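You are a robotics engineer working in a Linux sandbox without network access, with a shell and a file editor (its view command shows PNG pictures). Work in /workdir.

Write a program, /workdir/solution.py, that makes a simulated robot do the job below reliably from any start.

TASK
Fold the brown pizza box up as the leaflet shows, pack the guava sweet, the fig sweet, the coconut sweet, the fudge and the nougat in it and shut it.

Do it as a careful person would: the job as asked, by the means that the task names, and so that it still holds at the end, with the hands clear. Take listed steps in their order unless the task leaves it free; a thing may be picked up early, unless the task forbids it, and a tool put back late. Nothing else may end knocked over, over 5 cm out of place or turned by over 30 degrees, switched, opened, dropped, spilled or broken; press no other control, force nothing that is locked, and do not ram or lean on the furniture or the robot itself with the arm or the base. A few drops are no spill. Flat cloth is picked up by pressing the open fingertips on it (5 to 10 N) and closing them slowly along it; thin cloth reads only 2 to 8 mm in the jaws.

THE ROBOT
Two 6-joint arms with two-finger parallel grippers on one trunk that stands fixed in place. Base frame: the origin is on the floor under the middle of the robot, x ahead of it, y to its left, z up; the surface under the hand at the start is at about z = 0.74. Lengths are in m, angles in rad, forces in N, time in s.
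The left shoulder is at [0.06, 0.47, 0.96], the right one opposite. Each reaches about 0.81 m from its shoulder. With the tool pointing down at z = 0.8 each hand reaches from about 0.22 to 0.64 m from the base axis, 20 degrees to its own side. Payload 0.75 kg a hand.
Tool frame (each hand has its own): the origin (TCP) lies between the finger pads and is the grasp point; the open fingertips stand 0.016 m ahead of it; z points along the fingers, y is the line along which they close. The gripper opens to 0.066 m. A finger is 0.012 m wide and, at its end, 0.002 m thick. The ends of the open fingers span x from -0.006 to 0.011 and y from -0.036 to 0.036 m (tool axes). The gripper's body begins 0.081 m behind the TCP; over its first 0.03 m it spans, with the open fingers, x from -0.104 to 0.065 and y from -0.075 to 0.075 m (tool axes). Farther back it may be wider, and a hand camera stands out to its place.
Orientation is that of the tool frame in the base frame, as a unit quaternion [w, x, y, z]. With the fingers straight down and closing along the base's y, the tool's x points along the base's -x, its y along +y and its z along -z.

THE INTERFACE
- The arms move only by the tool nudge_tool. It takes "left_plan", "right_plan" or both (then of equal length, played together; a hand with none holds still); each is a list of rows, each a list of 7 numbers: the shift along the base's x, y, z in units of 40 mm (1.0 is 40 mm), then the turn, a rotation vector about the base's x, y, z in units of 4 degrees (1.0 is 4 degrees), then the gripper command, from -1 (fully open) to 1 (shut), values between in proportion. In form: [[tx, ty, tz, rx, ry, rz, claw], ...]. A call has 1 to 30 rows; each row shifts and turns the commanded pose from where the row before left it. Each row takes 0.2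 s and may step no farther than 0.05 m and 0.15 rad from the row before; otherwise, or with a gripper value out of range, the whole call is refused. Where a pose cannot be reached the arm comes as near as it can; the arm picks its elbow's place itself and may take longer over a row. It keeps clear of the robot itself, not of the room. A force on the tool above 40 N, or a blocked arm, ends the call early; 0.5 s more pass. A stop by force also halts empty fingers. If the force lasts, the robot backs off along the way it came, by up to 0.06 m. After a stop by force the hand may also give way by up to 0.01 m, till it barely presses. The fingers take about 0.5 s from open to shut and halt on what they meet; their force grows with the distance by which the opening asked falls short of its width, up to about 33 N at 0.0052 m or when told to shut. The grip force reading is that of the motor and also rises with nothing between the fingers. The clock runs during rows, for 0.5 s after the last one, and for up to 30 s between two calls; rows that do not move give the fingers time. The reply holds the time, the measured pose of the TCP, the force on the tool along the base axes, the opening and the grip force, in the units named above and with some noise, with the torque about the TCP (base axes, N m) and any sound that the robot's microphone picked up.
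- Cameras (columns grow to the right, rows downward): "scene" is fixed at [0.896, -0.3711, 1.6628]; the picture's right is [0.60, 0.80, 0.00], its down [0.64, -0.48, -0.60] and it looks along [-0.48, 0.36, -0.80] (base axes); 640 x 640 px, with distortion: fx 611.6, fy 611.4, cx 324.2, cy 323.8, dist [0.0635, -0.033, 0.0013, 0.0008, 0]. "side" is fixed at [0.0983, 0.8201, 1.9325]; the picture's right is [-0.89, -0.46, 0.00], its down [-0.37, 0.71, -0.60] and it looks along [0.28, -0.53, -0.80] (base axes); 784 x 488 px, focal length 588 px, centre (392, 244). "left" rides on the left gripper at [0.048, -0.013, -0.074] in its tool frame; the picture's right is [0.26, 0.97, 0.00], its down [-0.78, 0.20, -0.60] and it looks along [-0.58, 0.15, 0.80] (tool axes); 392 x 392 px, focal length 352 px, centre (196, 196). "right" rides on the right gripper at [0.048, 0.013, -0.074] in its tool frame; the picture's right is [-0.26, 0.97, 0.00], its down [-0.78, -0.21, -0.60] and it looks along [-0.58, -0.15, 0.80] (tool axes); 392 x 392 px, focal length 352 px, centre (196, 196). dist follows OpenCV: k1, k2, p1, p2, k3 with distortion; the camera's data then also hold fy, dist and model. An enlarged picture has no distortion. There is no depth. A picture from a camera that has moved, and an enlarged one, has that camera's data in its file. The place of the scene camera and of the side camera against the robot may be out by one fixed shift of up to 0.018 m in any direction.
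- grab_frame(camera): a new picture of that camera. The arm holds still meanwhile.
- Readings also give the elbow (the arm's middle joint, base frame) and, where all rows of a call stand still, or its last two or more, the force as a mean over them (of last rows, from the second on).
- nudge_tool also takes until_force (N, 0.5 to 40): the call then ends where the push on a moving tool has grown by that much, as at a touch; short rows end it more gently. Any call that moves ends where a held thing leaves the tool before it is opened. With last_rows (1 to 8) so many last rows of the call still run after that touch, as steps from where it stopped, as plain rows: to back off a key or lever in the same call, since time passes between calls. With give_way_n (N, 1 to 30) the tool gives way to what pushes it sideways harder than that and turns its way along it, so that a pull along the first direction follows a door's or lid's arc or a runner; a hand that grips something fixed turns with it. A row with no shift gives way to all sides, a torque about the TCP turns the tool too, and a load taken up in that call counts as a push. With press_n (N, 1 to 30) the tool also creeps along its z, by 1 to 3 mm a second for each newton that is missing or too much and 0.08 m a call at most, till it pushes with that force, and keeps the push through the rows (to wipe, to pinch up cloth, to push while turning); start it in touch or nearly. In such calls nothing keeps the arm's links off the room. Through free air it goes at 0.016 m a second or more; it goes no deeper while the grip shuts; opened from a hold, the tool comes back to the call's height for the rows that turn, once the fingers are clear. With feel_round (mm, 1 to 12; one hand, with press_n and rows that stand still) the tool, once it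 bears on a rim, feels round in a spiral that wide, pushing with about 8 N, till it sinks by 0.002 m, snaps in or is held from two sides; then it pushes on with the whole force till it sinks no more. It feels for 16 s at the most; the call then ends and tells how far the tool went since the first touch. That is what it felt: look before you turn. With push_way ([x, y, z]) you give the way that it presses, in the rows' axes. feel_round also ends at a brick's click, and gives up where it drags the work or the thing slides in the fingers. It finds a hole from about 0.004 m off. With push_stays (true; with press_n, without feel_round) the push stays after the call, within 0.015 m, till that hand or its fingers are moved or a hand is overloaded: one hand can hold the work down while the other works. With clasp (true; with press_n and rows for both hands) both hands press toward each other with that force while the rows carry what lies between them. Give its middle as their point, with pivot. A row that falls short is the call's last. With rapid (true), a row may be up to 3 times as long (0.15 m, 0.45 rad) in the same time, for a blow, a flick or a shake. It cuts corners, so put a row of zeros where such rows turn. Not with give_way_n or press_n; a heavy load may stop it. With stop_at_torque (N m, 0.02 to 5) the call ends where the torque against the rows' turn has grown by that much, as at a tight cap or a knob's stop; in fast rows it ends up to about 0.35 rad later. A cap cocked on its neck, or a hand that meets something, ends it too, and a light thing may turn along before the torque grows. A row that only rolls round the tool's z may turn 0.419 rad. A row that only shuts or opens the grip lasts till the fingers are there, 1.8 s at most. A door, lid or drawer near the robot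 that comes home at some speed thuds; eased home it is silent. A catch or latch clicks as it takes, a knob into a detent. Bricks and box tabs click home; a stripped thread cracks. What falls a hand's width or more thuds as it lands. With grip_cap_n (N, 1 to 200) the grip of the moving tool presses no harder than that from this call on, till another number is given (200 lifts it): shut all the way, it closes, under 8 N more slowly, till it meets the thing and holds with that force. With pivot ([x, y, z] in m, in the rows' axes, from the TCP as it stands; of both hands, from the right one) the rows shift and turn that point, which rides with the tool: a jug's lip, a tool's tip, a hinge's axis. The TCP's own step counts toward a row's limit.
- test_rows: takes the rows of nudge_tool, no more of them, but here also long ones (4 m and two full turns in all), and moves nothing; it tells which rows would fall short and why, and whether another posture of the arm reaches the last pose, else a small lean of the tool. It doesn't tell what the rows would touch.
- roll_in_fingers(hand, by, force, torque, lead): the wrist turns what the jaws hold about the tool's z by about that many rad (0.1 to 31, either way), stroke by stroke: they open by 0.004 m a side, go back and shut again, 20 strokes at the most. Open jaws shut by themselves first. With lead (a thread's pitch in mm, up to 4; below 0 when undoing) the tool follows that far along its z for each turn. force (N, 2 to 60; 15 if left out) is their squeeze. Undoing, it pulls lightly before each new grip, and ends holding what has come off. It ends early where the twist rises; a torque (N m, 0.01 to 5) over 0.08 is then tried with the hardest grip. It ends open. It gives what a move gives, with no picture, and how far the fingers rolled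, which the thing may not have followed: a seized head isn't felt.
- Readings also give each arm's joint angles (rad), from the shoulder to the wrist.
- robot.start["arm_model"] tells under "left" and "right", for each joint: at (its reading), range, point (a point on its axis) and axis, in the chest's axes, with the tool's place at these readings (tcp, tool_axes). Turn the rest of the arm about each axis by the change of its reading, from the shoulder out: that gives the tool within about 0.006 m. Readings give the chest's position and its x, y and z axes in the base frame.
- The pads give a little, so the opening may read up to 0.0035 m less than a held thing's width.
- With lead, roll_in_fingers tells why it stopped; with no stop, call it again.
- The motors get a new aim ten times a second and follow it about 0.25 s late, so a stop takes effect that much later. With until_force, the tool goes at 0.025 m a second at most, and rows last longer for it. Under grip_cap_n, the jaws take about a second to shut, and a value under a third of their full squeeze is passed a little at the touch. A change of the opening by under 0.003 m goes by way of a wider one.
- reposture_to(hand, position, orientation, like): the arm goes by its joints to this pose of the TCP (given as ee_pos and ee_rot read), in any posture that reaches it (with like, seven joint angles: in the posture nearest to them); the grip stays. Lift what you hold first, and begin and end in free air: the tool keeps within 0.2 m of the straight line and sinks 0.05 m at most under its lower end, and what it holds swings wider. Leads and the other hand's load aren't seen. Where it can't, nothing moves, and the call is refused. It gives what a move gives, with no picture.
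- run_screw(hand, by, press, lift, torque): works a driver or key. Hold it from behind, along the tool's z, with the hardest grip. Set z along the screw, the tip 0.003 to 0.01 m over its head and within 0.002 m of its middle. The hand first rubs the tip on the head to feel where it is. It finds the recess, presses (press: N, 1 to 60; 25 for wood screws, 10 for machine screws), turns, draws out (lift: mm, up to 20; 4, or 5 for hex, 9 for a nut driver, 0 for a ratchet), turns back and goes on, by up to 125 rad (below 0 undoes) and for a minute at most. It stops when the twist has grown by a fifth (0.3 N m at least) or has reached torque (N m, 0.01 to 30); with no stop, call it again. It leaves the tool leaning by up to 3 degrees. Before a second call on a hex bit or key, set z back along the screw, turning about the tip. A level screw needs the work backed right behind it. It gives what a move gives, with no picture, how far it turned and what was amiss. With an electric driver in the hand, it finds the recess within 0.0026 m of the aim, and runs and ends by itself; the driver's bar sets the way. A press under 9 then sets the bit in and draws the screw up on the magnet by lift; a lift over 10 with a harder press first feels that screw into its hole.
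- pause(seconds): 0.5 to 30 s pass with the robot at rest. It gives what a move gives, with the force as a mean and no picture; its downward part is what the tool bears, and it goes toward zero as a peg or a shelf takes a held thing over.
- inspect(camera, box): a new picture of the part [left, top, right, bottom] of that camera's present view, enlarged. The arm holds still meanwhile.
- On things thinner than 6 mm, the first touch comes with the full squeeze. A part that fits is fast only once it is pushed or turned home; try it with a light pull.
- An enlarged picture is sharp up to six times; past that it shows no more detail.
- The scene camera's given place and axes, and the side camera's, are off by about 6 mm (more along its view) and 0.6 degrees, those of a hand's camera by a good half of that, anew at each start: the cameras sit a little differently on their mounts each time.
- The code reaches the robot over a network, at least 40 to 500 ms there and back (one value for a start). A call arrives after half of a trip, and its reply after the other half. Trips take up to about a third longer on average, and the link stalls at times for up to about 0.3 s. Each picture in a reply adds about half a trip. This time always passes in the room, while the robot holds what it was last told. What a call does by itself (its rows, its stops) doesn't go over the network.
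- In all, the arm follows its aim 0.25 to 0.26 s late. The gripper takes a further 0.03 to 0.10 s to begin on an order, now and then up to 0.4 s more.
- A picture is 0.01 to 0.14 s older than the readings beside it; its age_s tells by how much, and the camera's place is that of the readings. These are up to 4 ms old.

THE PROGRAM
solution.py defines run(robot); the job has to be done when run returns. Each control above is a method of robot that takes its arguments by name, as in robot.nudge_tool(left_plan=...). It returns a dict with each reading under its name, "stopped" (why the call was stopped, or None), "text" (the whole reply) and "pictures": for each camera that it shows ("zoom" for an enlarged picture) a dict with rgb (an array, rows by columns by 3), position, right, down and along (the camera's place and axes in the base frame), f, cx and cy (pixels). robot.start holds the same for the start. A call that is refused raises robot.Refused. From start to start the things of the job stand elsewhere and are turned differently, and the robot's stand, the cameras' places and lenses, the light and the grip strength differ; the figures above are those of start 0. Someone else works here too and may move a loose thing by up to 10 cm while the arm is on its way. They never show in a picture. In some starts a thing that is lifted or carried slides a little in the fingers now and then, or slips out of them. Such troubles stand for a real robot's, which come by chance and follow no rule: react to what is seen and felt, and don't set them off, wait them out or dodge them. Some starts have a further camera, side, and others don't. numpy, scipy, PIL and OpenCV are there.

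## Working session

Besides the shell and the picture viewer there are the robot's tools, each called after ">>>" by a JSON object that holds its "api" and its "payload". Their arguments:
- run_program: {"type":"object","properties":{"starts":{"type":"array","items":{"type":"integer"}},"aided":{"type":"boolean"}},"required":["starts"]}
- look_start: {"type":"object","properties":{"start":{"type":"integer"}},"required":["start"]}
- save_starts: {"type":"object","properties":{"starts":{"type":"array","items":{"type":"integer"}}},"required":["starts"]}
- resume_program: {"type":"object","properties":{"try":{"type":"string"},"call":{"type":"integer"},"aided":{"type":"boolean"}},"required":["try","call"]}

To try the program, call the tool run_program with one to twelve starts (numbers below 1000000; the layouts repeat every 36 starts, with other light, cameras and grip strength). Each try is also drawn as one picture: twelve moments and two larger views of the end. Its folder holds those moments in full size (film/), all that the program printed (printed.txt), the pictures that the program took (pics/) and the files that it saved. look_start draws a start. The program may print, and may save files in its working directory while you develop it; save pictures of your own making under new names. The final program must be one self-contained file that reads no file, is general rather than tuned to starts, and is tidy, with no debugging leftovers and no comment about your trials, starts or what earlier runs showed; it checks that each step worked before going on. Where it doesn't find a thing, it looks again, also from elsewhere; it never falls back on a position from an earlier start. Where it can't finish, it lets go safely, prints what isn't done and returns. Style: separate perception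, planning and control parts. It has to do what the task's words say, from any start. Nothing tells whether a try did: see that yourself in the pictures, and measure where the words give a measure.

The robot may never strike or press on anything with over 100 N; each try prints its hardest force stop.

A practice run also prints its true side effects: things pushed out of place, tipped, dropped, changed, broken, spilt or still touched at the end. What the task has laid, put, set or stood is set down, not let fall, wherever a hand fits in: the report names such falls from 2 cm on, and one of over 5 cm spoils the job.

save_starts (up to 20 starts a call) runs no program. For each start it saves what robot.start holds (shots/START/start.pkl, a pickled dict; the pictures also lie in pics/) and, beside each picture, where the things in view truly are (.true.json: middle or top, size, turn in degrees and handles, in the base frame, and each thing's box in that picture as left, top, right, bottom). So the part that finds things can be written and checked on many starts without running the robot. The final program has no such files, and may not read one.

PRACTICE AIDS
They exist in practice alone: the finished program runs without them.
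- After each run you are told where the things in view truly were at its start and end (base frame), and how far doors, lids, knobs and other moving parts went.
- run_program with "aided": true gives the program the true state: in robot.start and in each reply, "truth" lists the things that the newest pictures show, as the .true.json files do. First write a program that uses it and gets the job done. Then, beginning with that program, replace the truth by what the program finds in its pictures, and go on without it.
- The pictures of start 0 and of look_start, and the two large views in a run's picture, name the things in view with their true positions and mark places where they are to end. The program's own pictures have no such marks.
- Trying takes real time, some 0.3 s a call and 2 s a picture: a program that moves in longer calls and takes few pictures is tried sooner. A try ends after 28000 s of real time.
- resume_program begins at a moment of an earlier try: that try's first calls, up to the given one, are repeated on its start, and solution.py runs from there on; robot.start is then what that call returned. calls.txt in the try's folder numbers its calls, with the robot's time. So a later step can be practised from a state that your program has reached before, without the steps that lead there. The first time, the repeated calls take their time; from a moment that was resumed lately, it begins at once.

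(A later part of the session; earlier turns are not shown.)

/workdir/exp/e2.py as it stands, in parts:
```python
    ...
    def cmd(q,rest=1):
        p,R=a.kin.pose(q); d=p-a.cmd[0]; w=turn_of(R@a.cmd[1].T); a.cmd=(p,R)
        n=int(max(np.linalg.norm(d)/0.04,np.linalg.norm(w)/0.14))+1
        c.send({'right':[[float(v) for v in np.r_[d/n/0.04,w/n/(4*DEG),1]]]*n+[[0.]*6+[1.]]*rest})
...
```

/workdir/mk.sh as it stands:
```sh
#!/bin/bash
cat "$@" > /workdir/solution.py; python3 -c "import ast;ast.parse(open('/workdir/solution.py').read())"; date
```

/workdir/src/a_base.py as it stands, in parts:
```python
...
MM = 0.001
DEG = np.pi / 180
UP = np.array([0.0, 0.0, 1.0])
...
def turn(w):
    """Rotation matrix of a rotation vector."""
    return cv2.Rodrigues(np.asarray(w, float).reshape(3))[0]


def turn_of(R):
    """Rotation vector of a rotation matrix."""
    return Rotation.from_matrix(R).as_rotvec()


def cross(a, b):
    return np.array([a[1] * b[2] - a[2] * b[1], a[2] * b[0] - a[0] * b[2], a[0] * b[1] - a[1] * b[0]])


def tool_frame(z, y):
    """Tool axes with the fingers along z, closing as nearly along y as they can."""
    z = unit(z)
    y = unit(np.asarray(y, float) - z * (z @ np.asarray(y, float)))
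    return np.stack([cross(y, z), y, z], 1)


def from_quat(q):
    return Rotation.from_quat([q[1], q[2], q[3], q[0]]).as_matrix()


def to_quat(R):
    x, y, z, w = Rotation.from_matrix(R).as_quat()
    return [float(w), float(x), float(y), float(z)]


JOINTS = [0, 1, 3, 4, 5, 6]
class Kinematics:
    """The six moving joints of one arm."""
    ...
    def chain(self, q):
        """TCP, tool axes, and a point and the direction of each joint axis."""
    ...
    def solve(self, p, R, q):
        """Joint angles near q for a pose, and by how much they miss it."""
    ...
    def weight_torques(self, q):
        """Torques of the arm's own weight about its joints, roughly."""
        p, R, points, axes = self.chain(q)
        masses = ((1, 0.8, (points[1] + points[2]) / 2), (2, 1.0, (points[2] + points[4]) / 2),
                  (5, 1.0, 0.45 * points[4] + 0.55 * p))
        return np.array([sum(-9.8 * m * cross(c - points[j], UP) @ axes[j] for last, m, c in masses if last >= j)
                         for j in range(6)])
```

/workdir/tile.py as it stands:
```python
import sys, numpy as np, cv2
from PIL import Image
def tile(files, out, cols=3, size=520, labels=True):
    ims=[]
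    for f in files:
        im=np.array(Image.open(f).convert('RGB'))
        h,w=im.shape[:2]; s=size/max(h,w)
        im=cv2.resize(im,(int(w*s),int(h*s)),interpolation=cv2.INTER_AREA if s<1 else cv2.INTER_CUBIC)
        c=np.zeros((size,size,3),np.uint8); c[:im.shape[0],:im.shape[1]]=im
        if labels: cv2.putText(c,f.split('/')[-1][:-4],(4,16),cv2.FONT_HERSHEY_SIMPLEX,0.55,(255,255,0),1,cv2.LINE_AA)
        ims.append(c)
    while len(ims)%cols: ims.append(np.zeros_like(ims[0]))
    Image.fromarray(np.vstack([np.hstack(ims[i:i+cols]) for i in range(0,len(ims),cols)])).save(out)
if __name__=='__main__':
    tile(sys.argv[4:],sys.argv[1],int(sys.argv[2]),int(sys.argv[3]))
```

View /workdir/v/a.png

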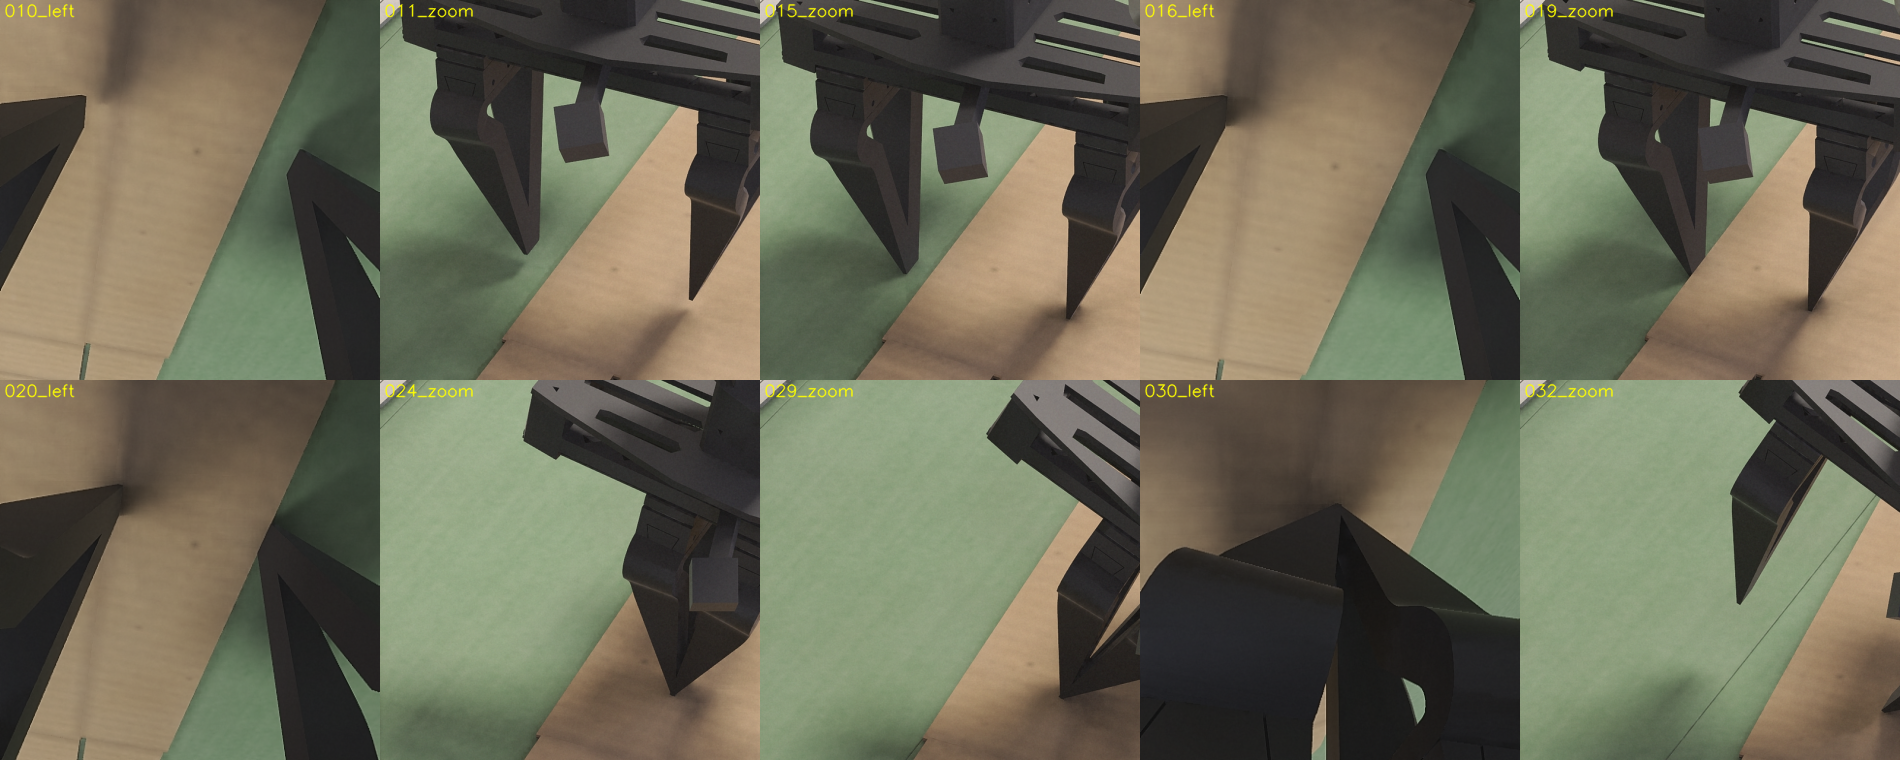

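```bash
cd /workdir; cat > exp/ctl0.py <<'EOF'
import pickle, json
LOG=open('log.txt','w')
def log(*a):
    print(*a,file=LOG); LOG.flush()
np.set_printoptions(precision=1,suppress=True,linewidth=200)
FRICTION=np.array([2.5,16.5,8.0,2.5,4.0,3.5])*MM
SAG=np.array([0,2.8,1.4,0,0,0])*MM
STIFF=np.array([100.,210,230,60,110,30])
TIP=np.array([0,0,0.016])
class Arm:
    def __init__(s,name,start):
        s.name=name; s.kin=Kinematics(start['arm_model'][name],np.array([0,0,0.96])); s.offset=np.zeros(6)
        s.read(start); s.gap=0.066; s.bias=np.zeros(6); s.width=FRICTION.copy(); s.push=np.zeros(3); s.at=TIP
        s.reset(*s.kin.pose(s.q-SAG*s.kin.weight_torques(s.q)))
    def reset(s,p,R):
        s.cmd=(np.array(p),R); s.aim=s.q.copy(); s.side=np.zeros(6); s.last=np.zeros(6); s.bias=np.zeros(6)
    def read(s,r):
        n=s.name
        s.q=s.kin.solve(np.array(r[n+'_ee_pos']),from_quat(r[n+'_ee_rot']),np.array(r[n+'_joint angles'])[JOINTS])[0]
        s.force=np.array(r.get(n+'_mean force',r[n+'_ft_force'])); s.opening=r[n+'_finger_gap']; s.grip=r[n+'_finger_force']
    def pose(s): return s.kin.pose(s.q+s.offset)
    def goal(s): return s.kin.pose(s.aim+s.offset)
    def rows(s,path):
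        out=[]
        for p,R,gap,*push in path:
            q,miss=s.kin.solve(p,R,s.aim+s.offset); q=q-s.offset
            if miss>0.001: log('MISS',s.name,miss,q)
            if abs(q[4])<0.2: log('SING',s.name,q)
            s.side=np.clip(s.side+(q-s.aim)/0.0015,-1,1); s.aim=q; s.gap=gap
            if push: s.push=np.array(push[0],float)
            out+=s.row()
        return out
    def row(s):
        p,R,P,A=s.kin.chain(s.aim); tau=np.cross(A,p+R@s.at-P)@s.push
        p,R=s.kin.pose(s.aim-SAG*s.kin.weight_torques(s.aim)+s.width*s.side+s.bias+tau/STIFF)
        d=p-s.cmd[0]; w=turn_of(R@s.cmd[1].T); s.cmd=(p,R)
        n=int(max(np.linalg.norm(d)/0.049,np.linalg.norm(w)/0.148))+1
        return [[float(v) for v in np.r_[d/n/0.04,w/n/(4*DEG),np.clip(1-s.gap/0.033,-1,1)]]]*n
    def relax(s):
        s.last=s.side; s.side=np.zeros(6); return s.row()
class Ctl:
    def __init__(s,robot):
        s.robot=robot; s.arms={n:Arm(n,robot.start) for n in('left','right')}; s.L=s.arms['left']; s.R=s.arms['right']; s.r=robot.start; s.n=0; s.truth={}; s.note(s.r)
    def note(s,r):
        for t in r.get('truth',[]): s.truth[t['name'].replace('brown pizza ','').replace('box ','')]=t
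    def take(s,r):
        s.r=r; s.n+=1
        for a in s.arms.values(): a.read(r)
        if r['stopped']: log('STOPPED',r['stopped'])
        for l in r['text'].split('\n'):
            if 'sound' in l or 'click' in l or 'thud' in l: log('SOUND',l)
        s.note(r)
    def send(s,rows,**kw):
        n=max(len(v) for v in rows.values())
        rows={k:v+[[0.0]*6+[v[-1][6]]]*(n-len(v)) for k,v in rows.items()}
        for i in range(0,n,30): s.take(s.robot.nudge_tool(**{k+'_plan':v[i:i+30] for k,v in rows.items()},**kw))
    def play(s,arm,path,rest=2,relax=True,**kw):
        r=arm.rows(path) if path else arm.row(); r=r+[[0.0]*6+[r[-1][6]]]*rest
        if relax: r=r+arm.relax()
        s.send({arm.name:r},**kw)
    def line(s,arm,p,R,gap=None,push=None,step=0.025,turnstep=0.1):
        p0,R0=arm.goal(); g0=arm.gap; gap=g0 if gap is None else gap; w=turn_of(R@R0.T); f0=arm.push; f1=f0 if push is None else np.array(push,float)
        n=int(max(np.linalg.norm(p-p0)/step,np.linalg.norm(w)/turnstep,np.linalg.norm(f1-f0)/6))+1
        return [(p0+(p-p0)*t,turn(w*t)@R0,g0+(gap-g0)*t,f0+(f1-f0)*t) for t in np.arange(1,n+1)/n]
    def settle(s,arm,tol=0.001,tries=3):
        for i in range(tries+1):
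            e=arm.aim-arm.q; err=arm.goal()[0]-arm.pose()[0]
            log('   settle',arm.name,err*1000,e*1000)
            done=(np.linalg.norm(err)<tol and np.abs(e).max()<0.012) or i==tries
            use=np.abs(e)>np.array([0.7,0.8,1.2,4,3,4])*MM
            moved=np.abs(arm.last)>0.9
            arm.bias+=np.where(moved,0.6,0.0)*e*use
            arm.width=np.clip(arm.width+np.where(moved,0.3,0)*e*use*arm.last,0.5*FRICTION,1.4*FRICTION)
            if done: break
            arm.side=np.sign(e)*use
            s.play(arm,None)
    def go(s,arm,p,R,gap=None,push=None,settle=True,**kw):
        s.play(arm,s.line(arm,np.array(p),R,gap,push,**kw))
        if settle and not arm.push.any(): s.settle(arm)
    def jump(s,arm,p,R,like=None):
        kw={} if like is None else {'like':[float(v) for v in np.insert(like,2,0)]}
        s.take(s.robot.reposture_to(hand=arm.name,position=[float(v) for v in p],orientation=to_quat(R),**kw)); arm.reset(p,R)
    def angles(s,tag=''):
        b=s.truth.get('box',{})
        log(tag,'#%d'%s.n,np.array(b.get('centre'))*1000,b.get('yaw'),b.get('tilt') or '',{k:v['now'] for k,v in s.truth.items() if abs(v.get('now',0))>0.4},'FL',s.L.force,'FR',s.R.force,'gap',s.L.opening,s.R.opening)
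    def zoom(s,cam,X,half=0.09):
        p=s.robot.start['pictures'].get(cam) or CAMS[cam]; d=np.array(X)-p['position']; z=d@p['along']
        u=p['cx']+p['f']*(d@p['right'])/z; v=p['cy']+p['f']*(d@p['down'])/z; h=p['f']*half/z
        r=s.robot.inspect(camera=cam,box=[int(u-h),int(v-h),int(u+h),int(v+h)]); s.n+=1; s.note(r)
    def grab(s,cam):
        r=s.robot.grab_frame(camera=cam); s.n+=1; s.note(r)
        return r['pictures'][cam]
EOF
cat > exp/e3.py <<'EOF'
def run(robot):
    c=Ctl(robot); L,R=c.L,c.R
    L.offset=np.array([-15.,19.1,-22.8,-10.5,69.9,-48.9])*MM; R.offset=np.array([1.,1.7,2.5,11.5,-19.,-34.8])*MM
    B=turn(UP*-178.4*DEG); O=np.array([0.34,0.019,0.737])
    W=lambda x,y,z: O+B@np.array([x,y,z])*MM
    c.jump(R,np.array([0.3,-0.4,1.0]),tool_frame([0,0,-1],[0,1,0]))
    def at(x,z,roll,gap=0.066):
        Rt=turn(B@np.array([0,1,0])*roll*DEG)@tool_frame([0,0,-1],B@[-1,0,0])
        return (W(x,-50,z)-Rt@[0,-gap/2,0.016],Rt,gap)
    def rep(tag,A=L):
        p,Rt=A.pose(); g=A.opening/2
        log(tag,'-y',B.T@(p+Rt@[0,-g,0.016]-O)*1000,'+y',B.T@(p+Rt@[0,g,0.016]-O)*1000,'grip',A.grip); c.angles('      ')
    Z=lambda: c.zoom('scene',W(-115,-50,20),0.07)
    x0=-72.5
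    c.go(L,*at(x0,50,-3)); c.go(L,*at(x0,9,-3)); rep('above'); c.grab('left'); Z()
    L.at=np.array([0,-0.028,0.016])
    c.go(L,*at(x0,3,-3),push=[0,0,-16]); rep('press')
    for g in (63,60):
        c.go(L,*at(x0,3,-3,g*MM)); rep(g)
    c.grab('left')
    for g,roll in ((59,0),(58,3),(57,6),(56,9),(55,12),(54,15),(52,20)):
        c.go(L,*at(x0,3,roll,g*MM)); rep('roll%d'%roll)
        if roll in (6,20): Z()
    c.go(L,*at(x0,3,20,0.066)); rep('open')
    c.go(L,*at(x0,50,20,0.066),push=[0,0,0]); rep('up'); Z(); L.at=TIP
    b=c.truth['box']; O=np.array(b['centre'][:2]+[0.737]); B=turn(UP*b['yaw']*DEG)
    # spatula at the inner wall
    def sp(y,z,tilt=40):
        Rt=tool_frame(B@[0,np.sin(tilt*DEG),-np.cos(tilt*DEG)],B@[0,-1,-1])
        return (W(-10,y,z)-Rt@[0,0.033,0.016],Rt,0.066)
    c.go(L,*sp(-210,90,0),settle=False); c.go(L,*sp(-210,60))
    RR=tool_frame(B@[0,-0.5,-1],B@[-1,0,0]); hold=lambda z:(W(-10,-30,z)-RR@TIP,RR,0.05)
    c.go(R,*hold(60),settle=False); c.go(R,*hold(15)); c.go(R,*hold(6),push=[0,0,-18]); rep('hold',R)
    L.at=np.array([0,0.033,0.016])
    Z=lambda: c.zoom('side',W(-10,-190,20),0.09)
    c.go(L,*sp(-206,8)); c.go(L,*sp(-206,0),push=[0,0,-4]); rep('down'); c.grab('left'); Z()
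    f=B@[0,1,0]
    c.go(L,*sp(-196,0),push=f*2+[0,0,-4],step=0.003); rep('in')
    c.go(L,*sp(-196,0),push=f*6+[0,0,-3],step=0.003); rep('in2'); c.grab('left'); Z()
    for z in (1,3,5,8,12,20,30):
        c.go(L,*sp(-96.5-np.sqrt(100**2-z*z),z),push=f*6,step=0.003); rep(z)
    Z(); c.grab('left')
    c.go(L,*sp(-230,30),push=[0,0,0]); rep('away'); Z()
EOF
./mk.sh src/a_base.py exp/ctl0.py exp/e3.py
```

```text
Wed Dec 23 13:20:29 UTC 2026
```

>>> {"api": "run_program", "payload": {"starts": [30], "aided": true}}

```text
start 30: the program ran to its end; ended at 88 s after 59 calls; force stops 1, the hardest at 42 N; side effects: sweets box is still touched; picture: runs/008_start30/film.png
truly, at the start (base frame, m): brown pizza box middle [0.34, 0.019, 0.741], turned -178.0 degrees; guava sweet middle [0.309, 0.355, 0.753], turned -172.0 degrees; brown pizza box inside top [0.34, 0.017, 0.743], turned -178.0 degrees; fig sweet middle [0.333, 0.448, 0.754], turned -75.0 degrees; coconut sweet middle [0.545, 0.314, 0.751], turned -12.0 degrees; fudge middle [0.355, -0.457, 0.752], turned -75.0 degrees; nougat middle [0.451, -0.381, 0.752], turned -135.0 degrees; brown pizza box inner wall middle [0.335, 0.194, 0.741], turned to 0.0 degrees (shut 90.0, open 0.0); brown pizza box wall top middle [0.336, 0.167, 0.741], turned to -0.0 degrees (shut 90.0, open 0.0); brown pizza box front wall middle [0.337, 0.14, 0.741], turned to -0.0 degrees (shut 90.0, open 0.0); brown pizza box left front ear middle [0.452, 0.144, 0.741], turned to -0.0 degrees (shut 90.0, open 0.0); brown pizza box back wall middle [0.343, -0.102, 0.741], turned to -0.0 degrees (shut 90.0, open 0.0); brown pizza box lid middle [0.346, -0.217, 0.741], turned to 0.0 degrees (shut 90.0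, open 0.0); brown pizza box right back ear middle [0.228, -0.104, 0.741], turned to 0.0 degrees (shut 90.0, open 0.0); brown pizza box right lid wing middle [0.241, -0.223, 0.741], turned to 0.0 degrees (shut 90.0, open 0.0); brown pizza box right front ear middle [0.221, 0.138, 0.741], turned to -0.0 degrees (shut 90.0, open 0.0)
truly, at the end (base frame, m): brown pizza box middle [0.334, 0.022, 0.741], turned -177.0 degrees; guava sweet middle [0.309, 0.355, 0.753], turned -172.0 degrees; brown pizza box inside top [0.334, 0.02, 0.743], turned -177.0 degrees; fig sweet middle [0.333, 0.448, 0.754], turned -75.0 degrees; coconut sweet middle [0.545, 0.314, 0.751], turned -12.0 degrees; fudge middle [0.355, -0.457, 0.752], turned -75.0 degrees; nougat middle [0.451, -0.381, 0.752], turned -135.0 degrees; brown pizza box inner wall middle [0.326, 0.197, 0.742], turned to -0.0 degrees (shut 90.0, open 0.0); brown pizza box wall top middle [0.328, 0.17, 0.742], turned to -0.0 degrees (shut 90.0, open 0.0); brown pizza box front wall middle [0.329, 0.143, 0.742], turned to 0.1 degrees (shut 90.0, open 0.0); brown pizza box left side middle [0.45, 0.027, 0.742], turned to 0.2 degrees (shut 90.0, open 0.0); brown pizza box right side middle [0.219, 0.017, 0.742], turned to 0.0 degrees (shut 90.0, open 0.0); brown pizza box back wall middle [0.34, -0.099, 0.741], turned to 0.0 degrees (shut 90.0, open 0.0); brown pizza box left front ear middle [0.444, 0.15, 0.742], turned to 0.0 degrees (shut 90.0, open 0.0); brown pizza box right front ear middle [0.213, 0.139, 0.742], turned to 0.1 degrees (shut 90.0, open 0.0); brown pizza box left back ear middle [0.455, -0.093, 0.742], turned to 0.0 degrees (shut 90.0, open 0.0)
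truly, parts that move: brown pizza box inner wall turns from 90 (shut) to 0 (open) degrees: 0 at the start, 0 to 0 on the way, -0 at the end; brown pizza box wall top turns from 90 (shut) to 0 (open) degrees: -0 at the start, -0 to -0 on the way, -0 at the end; brown pizza box front wall turns from 90 (shut) to 0 (open) degrees: -0 at the start, -0 to 0.1 on the way, 0.1 at the end; brown pizza box left front ear turns from 90 (shut) to 0 (open) degrees: -0 at the start, -0 to -0 on the way, 0 at the end; brown pizza box back wall turns from 90 (shut) to 0 (open) degrees: -0 at the start, -0 to -0 on the way, 0 at the end; brown pizza box lid turns from 90 (shut) to 0 (open) degrees: 0 at the start, 0 to 0 on the way, 0 at the end; brown pizza box right back ear turns from 90 (shut) to 0 (open) degrees: 0 at the start, 0 to 0 on the way, 0 at the end; brown pizza box right lid wing turns from 90 (shut) to 0 (open) degrees: 0 at the start, 0 to 0 on the way, -0 at the end
```

```bash
cd /workdir; d=$(ls -d runs/* | tail -1); cat $d/log.txt | cut -c1-200; python3 tile.py v/a.png 5 380 $(ls $d/pics/*.png | tail -n +5)
```

```text
   settle left [-1.3  0.4 -2.8] [-0.7  3.7  2.7  5.3 -0.5 -3.9]
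   settle left [ 1.  -1.3  3.3] [-0.5 -2.9 -6.   2.5  2.8 -3.8]
   settle left [-0.5 -0.2  1.4] [-0.9 -3.2  1.5  5.   1.5 -5.2]
   settle left [-0.4  0.   1. ] [-0.5 -2.9  2.3  2.8  0.5 -2.8]
   settle left [-1.5  0.8 -3.8] [-0.8  6.5  0.7  5.1  0.6 -4.9]
   settle left [-0.8  0.1 -0.1] [-0.6 -1.1  2.9  4.6 -0.   1.2]
above -y [-73.4 -50.    9. ] +y [-139.3  -49.8    5.8] grip 0.1
       #7 [340.  19. 741.] -178.0  {} FL [-2.8  2.9 -0.2] FR [3.8 1.4 0.5] gap 0.066 0.066
press -y [-72.9 -51.    2. ] +y [-138.1  -50.8   -1. ] grip 0.0
       #10 [340.  19. 741.] -178.0  {} FL [ 1.6 -4.1 17.7] FR [2.3 0.6 0. ] gap 0.0652 0.066
63 -y [-73.9 -51.2   1.9] +y [-137.7  -51.    -0.8] grip 3.0
       #11 [340.  19. 741.] -179.0  {} FL [ 0.5  0.2 14.5] FR [2.  0.5 0.2] gap 0.0638 0.066
60 -y [-74.  -51.2   1.9] +y [-136.2  -51.    -0.7] grip 6.4
       #12 [340.  19. 741.] -178.0  {} FL [ 5.8 -5.  15.3] FR [ 2.3  0.9 -0.2] gap 0.0622 0.066
roll0 -y [-73.7 -51.1   2. ] +y [-135.9  -51.1    2.4] grip 6.3
       #14 [340.  19. 741.] -178.0  {'left side': 3.8} FL [ 7.7 -6.  16.3] FR [2.2 1.5 0.4] gap 0.0622 0.066
roll3 -y [-73.1 -51.9   2.1] +y [-134.1  -52.2    5.7] grip 6.7
       #15 [339.  20. 741.] -178.0  {'left side': 7.0} FL [-0.1  2.5 14.1] FR [2.  1.8 0.5] gap 0.0611 0.066
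roll6 -y [-73.3 -51.9   2.2] +y [-133.9  -52.1    8.9] grip 6.7
       #16 [339.  20. 741.] -178.0  {'left side': 10.8} FL [ 7.6 -6.3 18.2] FR [1.3 0.8 0.3] gap 0.061 0.066
roll9 -y [-73.7 -51.9   2.5] +y [-128.   -52.2   11.2] grip 0.0
       #18 [339.  20. 741.] -178.0  {} FL [ 4.5 -3.8 16.2] FR [ 2.1  1.  -0.4] gap 0.055 0.066
roll12 -y [-73.4 -51.8   2.7] +y [-127.   -52.1   14.1] grip 0.1
       #19 [339.  20. 741.] -178.0  {} FL [ 0.5  1.2 16.6] FR [1.2 0.  0.4] gap 0.0548 0.066
roll15 -y [-73.6 -51.7   2.8] +y [-124.3  -52.    16.6] grip 0.0
       #20 [339.  20. 741.] -178.0  {} FL [ 1.4 -0.5 14.6] FR [2.7 1.9 0.9] gap 0.0526 0.066
roll20 -y [-73.6 -51.4   3.2] +y [-121.1  -51.7   20.7] grip 0.1
       #21 [339.  20. 741.] -178.0  {} FL [ 2.7 -3.2 17.8] FR [ 0.5  1.8 -0.6] gap 0.0506 0.066
open -y [-70.5 -52.2   3. ] +y [-131.6  -52.1   25.2] grip 0.1
       #23 [336.  20. 741.] -178.0  {} FL [-0.5 -0.6 18.8] FR [ 2.2  0.9 -0.2] gap 0.065 0.066
   settle left [1.  0.1 3.8] [-2.5 -7.7  0.5  3.5  1.2 -6.9]
   settle left [-0.1  0.8 -0.4] [-1.9 -1.   2.7  4.  -1.5 -6.4]
up -y [-72.7 -49.2  50.3] +y [-134.6  -49.3   73.1] grip 0.0
       #25 [334.  22. 741.] -177.0  {} FL [ 0.4  0.  -0.8] FR [ 0.7  0.1 -0.7] gap 0.066 0.066
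   settle left [-1.2  0.1  1.4] [ 0.8 -6.8  5.9  4.7 -0.3  6.3]
   settle left [ 0.5  0.2 -0.4] [ -0.3   2.1  -5.3 -15.4   1.2  14.6]
   settle left [-0.6  0.3  2. ] [ 0.3 -7.8  1.8 -8.4  1.2  9.4]
   settle left [-0.6 -0.1 -0.4] [-0.3  1.7  1.4  5.1  2.1 -2. ]
   settle right [ 0.4 -0.8 -3.5] [-0.5  5.9  0.8 -0.6 -5.6  0.8]
   settle right [-0.1 -1.  -0.4] [-0.3 -0.9  1.8 -4.5  1.9  4.6]
   settle right [-0.8 -1.2 -0.5] [-0.4 -0.5  1.  -2.4  6.5  4. ]
   settle right [0.1 0.7 0.4] [-0.6  0.2 -0.5  7.  -1.7 -7.2]
hold -y [ 15.8 -28.6   6.1] +y [-35.  -28.7   6. ] grip 1.2
       #37 [334.  22. 741.] -177.0  {} FL [ 0.3  0.2 -0.9] FR [ 1.6  0.  21.2] gap 0.066 0.0508
   settle left [ 0.7 -0.6 -0.1] [ -3.3   4.9  -2.4   7.7   8.2 -10.7]
down -y [ -10.2 -156.3   44.2] +y [  -9.5 -206.     2.5] grip 0.1
       #39 [334.  22. 741.] -177.0  {} FL [-4.5  3.8 11.5] FR [ 2.4  2.7 18.7] gap 0.0649 0.0508
STOPPED stopped in row 5 (left hand): the force on the tool passed its limit at 42 N (the readings are from after the stop); the commanded pose is now the measured one
in -y [ -13.2 -153.7   45.1] +y [ -10.6 -204.     2.7] grip 0.0
       #42 [334.  22. 741.] -177.0  {} FL [0.  1.5 4.2] FR [0.9 0.  3.7] gap 0.0659 0.0508
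in2 -y [ -11.1 -151.2   46.6] +y [  -8.8 -201.3    3.8] grip 0.0
       #43 [334.  22. 741.] -177.0  {} FL [-1.7  1.9  0.8] FR [0.8 0.9 2.4] gap 0.066 0.0508
1 -y [ -10.9 -151.    47.9] +y [  -8.9 -201.1    5. ] grip 0.0
       #46 [334.  22. 741.] -177.0  {} FL [-1.6  1.1 -1.1] FR [0.9 2.  1.6] gap 0.066 0.0508
3 -y [ -12.8 -149.2   52. ] +y [ -11.  -199.1    8.8] grip 0.1
       #47 [334.  22. 741.] -177.0  {} FL [ 0.3 -0.3  0.1] FR [0.6 1.  0.8] gap 0.066 0.0508
5 -y [ -11.5 -148.3   55.4] +y [  -9.9 -198.1   12.1] grip 0.0
       #48 [334.  22. 741.] -177.0  {} FL [-1.4  0.   0. ] FR [0.9 1.2 2.1] gap 0.066 0.0508
8 -y [ -12.  -148.1   58.4] +y [ -10.4 -197.8   15.1] grip 0.0
       #49 [334.  22. 741.] -177.0  {} FL [ 1.8 -1.4 -1.1] FR [1.  0.4 1. ] gap 0.066 0.0506
12 -y [ -12.4 -148.    61.9] +y [ -10.6 -197.8   18.6] grip 0.1
       #50 [334.  22. 741.] -177.0  {} FL [ 0.7  0.1 -0.9] FR [1.4 0.6 1.3] gap 0.066 0.0506
20 -y [ -12.  -147.2   69.7] +y [ -10.4 -197.1   26.6] grip 0.1
       #51 [334.  22. 741.] -177.0  {} FL [-0.6 -0.1 -0.5] FR [1.1 0.4 0.4] gap 0.066 0.0506
30 -y [ -11.6 -145.    80. ] +y [  -9.8 -195.    36.9] grip 0.1
       #52 [334.  22. 741.] -177.0  {} FL [ 0.  -0.2 -0.5] FR [0.  0.9 2. ] gap 0.066 0.0506
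   settle left [ -0.5 -11.6  -2.9] [ 36.6  18.5 -16.3  28.4 -11.4 -36.2]
   settle left [-1.1 -4.3 -2.7] [ 14.6  11.3  -3.8  18.8  -5.9 -17.4]
   settle left [-0. -1.  0.] [ 4.8 -0.4 -2.5 -4.9 -3.7  1.4]
   settle left [-1.4 -0.1 -0.2] [ 1.6 -0.6  2.  -2.1  0.7  3.8]
away -y [ -11.4 -179.5   72.7] +y [ -11.5 -230.    30.2] grip 0.1
       #58 [334.  22. 741.] -177.0  {} FL [-1.1 -0.3 -0.7] FR [-1.5  0.3  0.4] gap 0.066 0.0506
```

View /workdir/v/a.png

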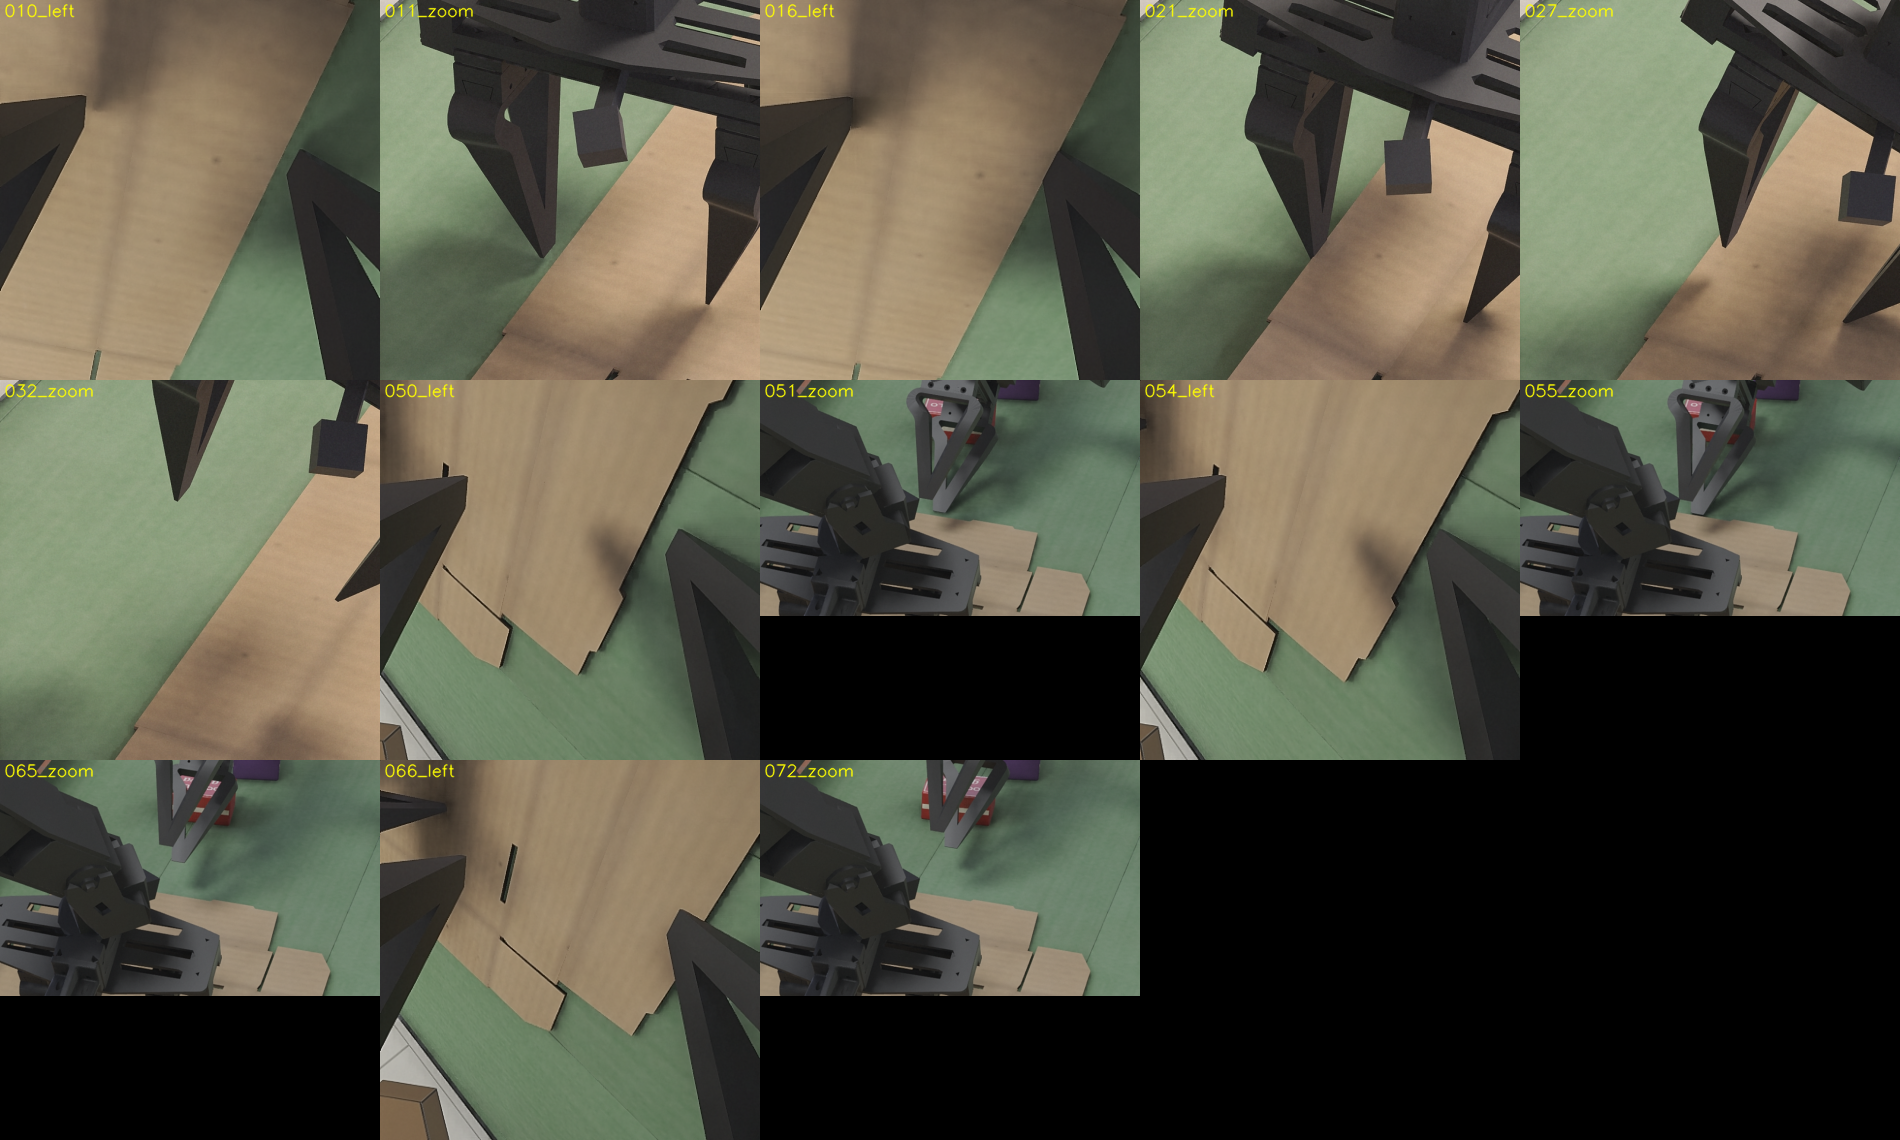

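```bash
cd /workdir; cat > exp/e4.py <<'EOF'
def run(robot):
    c=Ctl(robot); L,R=c.L,c.R
    L.offset=np.array([-15.,19.1,-22.8,-10.5,69.9,-48.9])*MM; R.offset=np.array([1.,1.7,2.5,11.5,-19.,-34.8])*MM
    B=turn(UP*-178.4*DEG); O=np.array([0.34,0.019,0.736])
    W=lambda x,y,z: O+B@np.array([x,y,z])*MM
    c.jump(R,np.array([0.3,-0.4,1.0]),tool_frame([0,0,-1],[0,1,0]))
    def at(x,z,roll,gap=0.066,cmd=None):
        Rt=turn(B@np.array([0,1,0])*roll*DEG)@tool_frame([0,0,-1],B@[-1,0,0])
        return (W(x,-50,z)-Rt@[0,-gap/2,0.016],Rt,gap if cmd is None else cmd)
    def rep(tag,A=L):
        p,Rt=A.pose(); g=A.opening/2
        log(tag,'-y',B.T@(p+Rt@[0,-g,0.016]-O)*1000,'+y',B.T@(p+Rt@[0,g,0.016]-O)*1000,'grip',A.grip); c.angles('      ')
    Z=lambda: c.zoom('scene',W(-115,-50,20),0.07)
    for cap,N in ((8,20),(14,24),(20,28)):
        b=c.truth['box']; a=c.truth['inner wall']['pivot']; l=c.truth['lid']['pivot']
        O=np.array(b['centre'][:2]+[0.736]); B=turn(UP*(np.arctan2(l[1]-a[1],l[0]-a[0])-np.pi/2))
        x0=-73.5
        c.go(L,*at(x0,40,-3),settle=False); c.go(L,*at(x0,9,-3)); rep('above')
        L.at=np.array([0,-0.028,0.016])
        c.go(L,*at(x0,3,-3),push=[0,0,-N]); rep('press')
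        c.play(L,[at(x0,3,-3,0.063,0)]*2,grip_cap_n=cap); rep('squeeze'); c.grab('left')
        ok=True
        for roll in (1,5,9,13,18,24,30,36,42):
            g=L.opening
            c.play(L,[at(x0,3,roll,g,0)],relax=False,rest=0); rep('roll%d'%roll)
            if roll in (9,24,42): Z()
            if L.opening<0.03: ok=False; break
        if ok:
            c.grab('left')
            c.play(L,[at(x0,3,roll,g,0.066)],grip_cap_n=200); rep('open'); Z()
            c.take(robot.pause(seconds=3)); rep('wait')
            break
        c.go(L,*at(x0,30,0,0,0),push=[0,0,0],settle=False); L.at=TIP
        c.play(L,[at(x0,30,0)],grip_cap_n=200); c.grab('scene')
EOF
./mk.sh src/a_base.py exp/ctl0.py exp/e4.py
```

```text
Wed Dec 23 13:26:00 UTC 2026
```

>>> {"api": "run_program", "payload": {"starts": [30], "aided": true}}

```text
start 30: the program ran to its end; ended at 73 s after 57 calls; force stops 1, the hardest at 48 N; side effects: sweets box is still touched; picture: runs/009_start30/film.png
truly, at the start (base frame, m): brown pizza box middle [0.34, 0.019, 0.741], turned -178.0 degrees; guava sweet middle [0.309, 0.355, 0.753], turned -172.0 degrees; brown pizza box inside top [0.34, 0.017, 0.743], turned -178.0 degrees; fig sweet middle [0.333, 0.448, 0.754], turned -75.0 degrees; coconut sweet middle [0.545, 0.314, 0.751], turned -12.0 degrees; fudge middle [0.355, -0.457, 0.752], turned -75.0 degrees; nougat middle [0.451, -0.381, 0.752], turned -135.0 degrees; brown pizza box inner wall middle [0.335, 0.194, 0.741], turned to 0.0 degrees (shut 90.0, open 0.0); brown pizza box wall top middle [0.336, 0.167, 0.741], turned to -0.0 degrees (shut 90.0, open 0.0); brown pizza box front wall middle [0.337, 0.14, 0.741], turned to -0.0 degrees (shut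 90.0, open 0.0); brown pizza box left front ear middle [0.452, 0.144, 0.741], turned to -0.0 degrees (shut 90.0, open 0.0); brown pizza box back wall middle [0.343, -0.102, 0.741], turned to -0.0 degrees (shut 90.0, open 0.0); brown pizza box lid middle [0.346, -0.217, 0.741], turned to 0.0 degrees (shut 90.0, open 0.0); brown pizza box right back ear middle [0.228, -0.104, 0.741], turned to 0.0 degrees (shut 90.0, open 0.0); brown pizza box right lid wing middle [0.241, -0.223, 0.741], turned to 0.0 degrees (shut 90.0, open 0.0); brown pizza box right front ear middle [0.221, 0.138, 0.741], turned to -0.0 degrees (shut 90.0, open 0.0)
truly, at the end (base frame, m): brown pizza box middle [0.341, 0.029, 0.741], turned -177.0 degrees; guava sweet middle [0.309, 0.355, 0.753], turned -172.0 degrees; brown pizza box inside top [0.341, 0.028, 0.743], turned -177.0 degrees; fig sweet middle [0.333, 0.448, 0.754], turned -75.0 degrees; coconut sweet middle [0.545, 0.314, 0.751], turned -12.0 degrees; fudge middle [0.355, -0.457, 0.752], turned -75.0 degrees; nougat middle [0.451, -0.381, 0.752], turned -135.0 degrees; brown pizza box left side middle [0.454, 0.036, 0.752], turned to 24.5 degrees (shut 90.0, open 0.0); brown pizza box left front ear middle [0.446, 0.158, 0.751], turned to 0.0 degrees (shut 90.0, open 0.0); brown pizza box front wall middle [0.333, 0.15, 0.742], turned to 0.5 degrees (shut 90.0, open 0.0); brown pizza box wall top middle [0.332, 0.177, 0.742], turned to 0.0 degrees (shut 90.0, open 0.0); brown pizza box inner wall middle [0.33, 0.204, 0.742], turned to -0.0 degrees (shut 90.0, open 0.0); brown pizza box left back ear middle [0.461, -0.084, 0.751], turned to 0.0 degrees (shut 90.0, open 0.0); brown pizza box back wall middle [0.348, -0.091,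 0.741], turned to 0.0 degrees (shut 90.0, open 0.0); brown pizza box right side middle [0.225, 0.022, 0.742], turned to 0.0 degrees (shut 90.0, open 0.0); brown pizza box right front ear middle [0.218, 0.145, 0.742], turned to 0.3 degrees (shut 90.0, open 0.0)
truly, parts that move: brown pizza box inner wall turns from 90 (shut) to 0 (open) degrees: 0 at the start, 0 to 0 on the way, -0 at the end; brown pizza box wall top turns from 90 (shut) to 0 (open) degrees: -0 at the start, -0 to -0 on the way, 0 at the end; brown pizza box front wall turns from 90 (shut) to 0 (open) degrees: -0 at the start, -0 to 0.6 on the way, 0.5 at the end; brown pizza box left front ear turns from 90 (shut) to 0 (open) degrees: -0 at the start, -0 to -0 on the way, 0 at the end; brown pizza box back wall turns from 90 (shut) to 0 (open) degrees: -0 at the start, -0 to 0.1 on the way, 0 at the end; brown pizza box lid turns from 90 (shut) to 0 (open) degrees: 0 at the start, 0 to 0 on the way, 0 at the end; brown pizza box right back ear turns from 90 (shut) to 0 (open) degrees: 0 at the start, 0 to 0 on the way, 0 at the end; brown pizza box right lid wing turns from 90 (shut) to 0 (open) degrees: 0 at the start, 0 to 0 on the way, 0 at the end
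```

```bash
cd /workdir; d=$(ls -d runs/* | tail -1); grep -v settle $d/log.txt | paste - - | sed 's/FR.*gap/gap/; s/  */ /g' | cut -c1-200; python3 tile.py v/a.png 5 380 $(ls $d/pics/*.png | tail -n +5 | grep -v scene | tail -10)
```

```text
above -y [-73.7 -50.1 8.6] +y [-139.6 -49.7 5.4] grip 0.1	 #4 [340. 19. 741.] -178.0 {} FL [-3.8 3.9 0. ] gap 0.066 0.066
press -y [-74.2 -50.5 2.8] +y [-138.8 -50.4 -0. ] grip 0.1	 #5 [340. 19. 741.] -178.0 {} FL [ 4.4 -6.8 22.3] gap 0.0646 0.066
squeeze -y [-75.1 -50.7 2.9] +y [-136.4 -50.5 0.3] grip 6.0	 #6 [341. 19. 741.] -179.0 {} FL [ 1.8 -2. 17.2] gap 0.0614 0.066
roll1 -y [-74.7 -50.8 3.3] +y [-136. -50.9 4.7] grip 7.3	 #8 [340. 19. 741.] -178.0 {'left side': 5.0} FL [ 11. -11.1 15.4] gap 0.0613 0.066
roll5 -y [-74.7 -50.7 3.1] +y [-135.5 -50.8 8.8] grip 6.6	 #9 [340. 19. 741.] -178.0 {'left side': 10.2} FL [ 9.2 -9.4 16.3] gap 0.0611 0.066
roll9 -y [-75.8 -50.9 3.5] +y [-113.6 -50.6 9. ] grip 1.6	 #10 [341. 20. 741.] -178.0 {} FL [-5.8 0.3 20.4] gap 0.0382 0.066
roll13 -y [-78.8 -49.6 3.8] +y [-100.3 -49.7 8.6] grip 0.0	 #12 [344. 19. 741.] -178.0 {} FL [ 5. -9.1 16.4] gap 0.022 0.066
above -y [-73.9 -50.8 8. ] +y [-139.4 -50.7 4.6] grip 0.1	 #20 [344. 21. 741.] -178.0 {} FL [-3.3 3.9 -0.4] gap 0.0656 0.066
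press -y [-74.3 -51.5 2.4] +y [-139. -51.4 -0.4] grip 0.0	 #21 [343. 21. 741.] -178.0 {} FL [-0.2 -2.4 26.7] gap 0.0647 0.066
squeeze -y [-75.1 -51.5 2.4] +y [-135.4 -51.4 -0.3] grip 12.1	 #22 [344. 21. 741.] -178.0 {} FL [ 2.3 -2.1 22.9] gap 0.0604 0.066
roll1 -y [-75.1 -51.5 2.7] +y [-135.1 -51.3 3.8] grip 14.6	 #24 [344. 21. 741.] -178.0 {'left side': 4.6} FL [ 11. -10.4 18. ] gap 0.06 0.066
roll5 -y [-74.9 -51.4 3.2] +y [-134.4 -51.5 8.4] grip 13.6	 #25 [344. 21. 741.] -178.0 {'left side': 9.7} FL [11.7 -9.7 18.3] gap 0.0598 0.066
roll9 -y [-74.8 -51.4 3.4] +y [-133.4 -51.6 12.7] grip 12.7	 #26 [344. 21. 741.] -178.0 {'left side': 14.8} FL [11.1 -9.5 18.9] gap 0.0594 0.066
roll13 -y [-75. -51.4 3.7] +y [-132.3 -51.6 17.3] grip 13.9	 #28 [344. 21. 741.] -178.0 {'left side': 20.3} FL [ 8.9 -9.9 19.4] gap 0.0589 0.066
roll18 -y [-74.7 -51.4 3.9] +y [-130. -51.8 22. ] grip 12.4	 #29 [343. 21. 741.] -178.0 {'left side': 26.2} FL [ 10.8 -10.2 18.5] gap 0.0582 0.066
roll24 -y [-81.9 -53.2 4.2] +y [-95.6 -53.1 10. ] grip 0.0	 #30 [346. 23. 741.] -178.0 {'left side': 9.9} FL [-2.1 -3. 15.4] gap 0.0149 0.066
above -y [-74. -50. 9.2] +y [-139.8 -50.1 5.7] grip 0.0	 #38 [348. 27. 741.] -178.0 {'left side': 9.9} FL [-4.8 5.1 -0.3] gap 0.0659 0.066
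press -y [-74.7 -50.9 2.5] +y [-139.5 -50.9 -0.3] grip 0.0	 #39 [348. 27. 741.] -178.0 {'left side': 9.9} FL [ 3.7 -4.4 28.9] gap 0.0649 0.066
squeeze -y [-79.1 -51.5 2.4] +y [-134.7 -51.3 0.4] grip 19.3	 #40 [349. 27. 741.] -178.0 {'left side': 10.6} FL [-0.4 2.3 23.6] gap 0.0557 0.066
roll1 -y [-77.9 -52.3 2.8] +y [-133.2 -52.5 4.1] grip 18.9	 #42 [348. 28. 741.] -178.0 {'left side': 14.9} FL [ 13.2 -11.4 20.9] gap 0.0553 0.066
roll5 -y [-77.8 -52.7 3.3] +y [-131.8 -53. 8.4] grip 15.1	 #43 [348. 28. 741.] -178.0 {'left side': 20.0} FL [13.6 -9.8 21.6] gap 0.0542 0.066
roll9 -y [-81.3 -54.4 3.3] +y [-126.1 -54.5 10.6] grip 19.5	 #44 [342. 28. 741.] -177.0 {'front wall': 0.6, 'left side': 21.8} FL [10.3 -9.1 19.4] gap 0.0454 0.066
roll13 -y [-79.6 -55.1 3.4] +y [-123.4 -55.4 13.9] grip 18.9	 #46 [341. 28. 741.] -176.0 {'front wall': 0.6, 'left side': 25.9} FL [ 14.3 -10.1 21.5] gap 0.0451 0.066
roll18 -y [-78.5 -55.3 3.7] +y [-121.4 -55.6 17.6] grip 18.2	 #47 [340. 29. 741.] -176.0 {'front wall': 0.6, 'left side': 30.5} FL [ 13.6 -11. 21.8] gap 0.0451 0.066
roll24 -y [-78.1 -55.1 4.1] +y [-119.2 -55.3 22.5] grip 18.1	 #48 [340. 29. 741.] -176.0 {'front wall': 0.6, 'left side': 36.8} FL [ 13.3 -11.1 22.3] gap 0.045 0.066
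roll30 -y [-77.7 -54.9 4.7] +y [-116.4 -55. 27.1] grip 18.2	 #50 [339. 29. 741.] -176.0 {'front wall': 0.6, 'left side': 42.9} FL [11.1 -8.3 23.1] gap 0.0448 0.066
roll36 -y [-77.2 -54.3 4.8] +y [-113.5 -54.2 31.1] grip 17.5	 #51 [339. 29. 741.] -176.0 {'front wall': 0.6, 'left side': 49.0} FL [11.8 -9.6 22.8] gap 0.0448 0.066
roll42 -y [-76.7 -53.9 4.7] +y [-109.8 -53.6 34.5] grip 16.9	 #52 [339. 29. 741.] -176.0 {'front wall': 0.6, 'left side': 55.1} FL [ 7.3 -3.9 29.8] gap 0.0445 0.066
STOPPED stopped in row 1 (left hand): the force on the tool passed its limit at 48 N (the readings are from after the stop); the commanded pose is now the measured one	open -y [-78.8 -55.2 6.3] +y [-1
 #55 [340. 29. 741.] -177.0 {'front wall': 0.5, 'left side': 24.5} FL [ 1.4 -1.1 1.6] gap 0.0478 0.066	wait -y [-78.8 -54.9 6.3] +y [-114. -54.6 38.8] grip 0.1
 #57 [341. 29. 741.] -177.0 {'front wall': 0.5, 'left side': 24.5} FL [ 0.8 -0.9 0.9] gap 0.0478 0.066	
```

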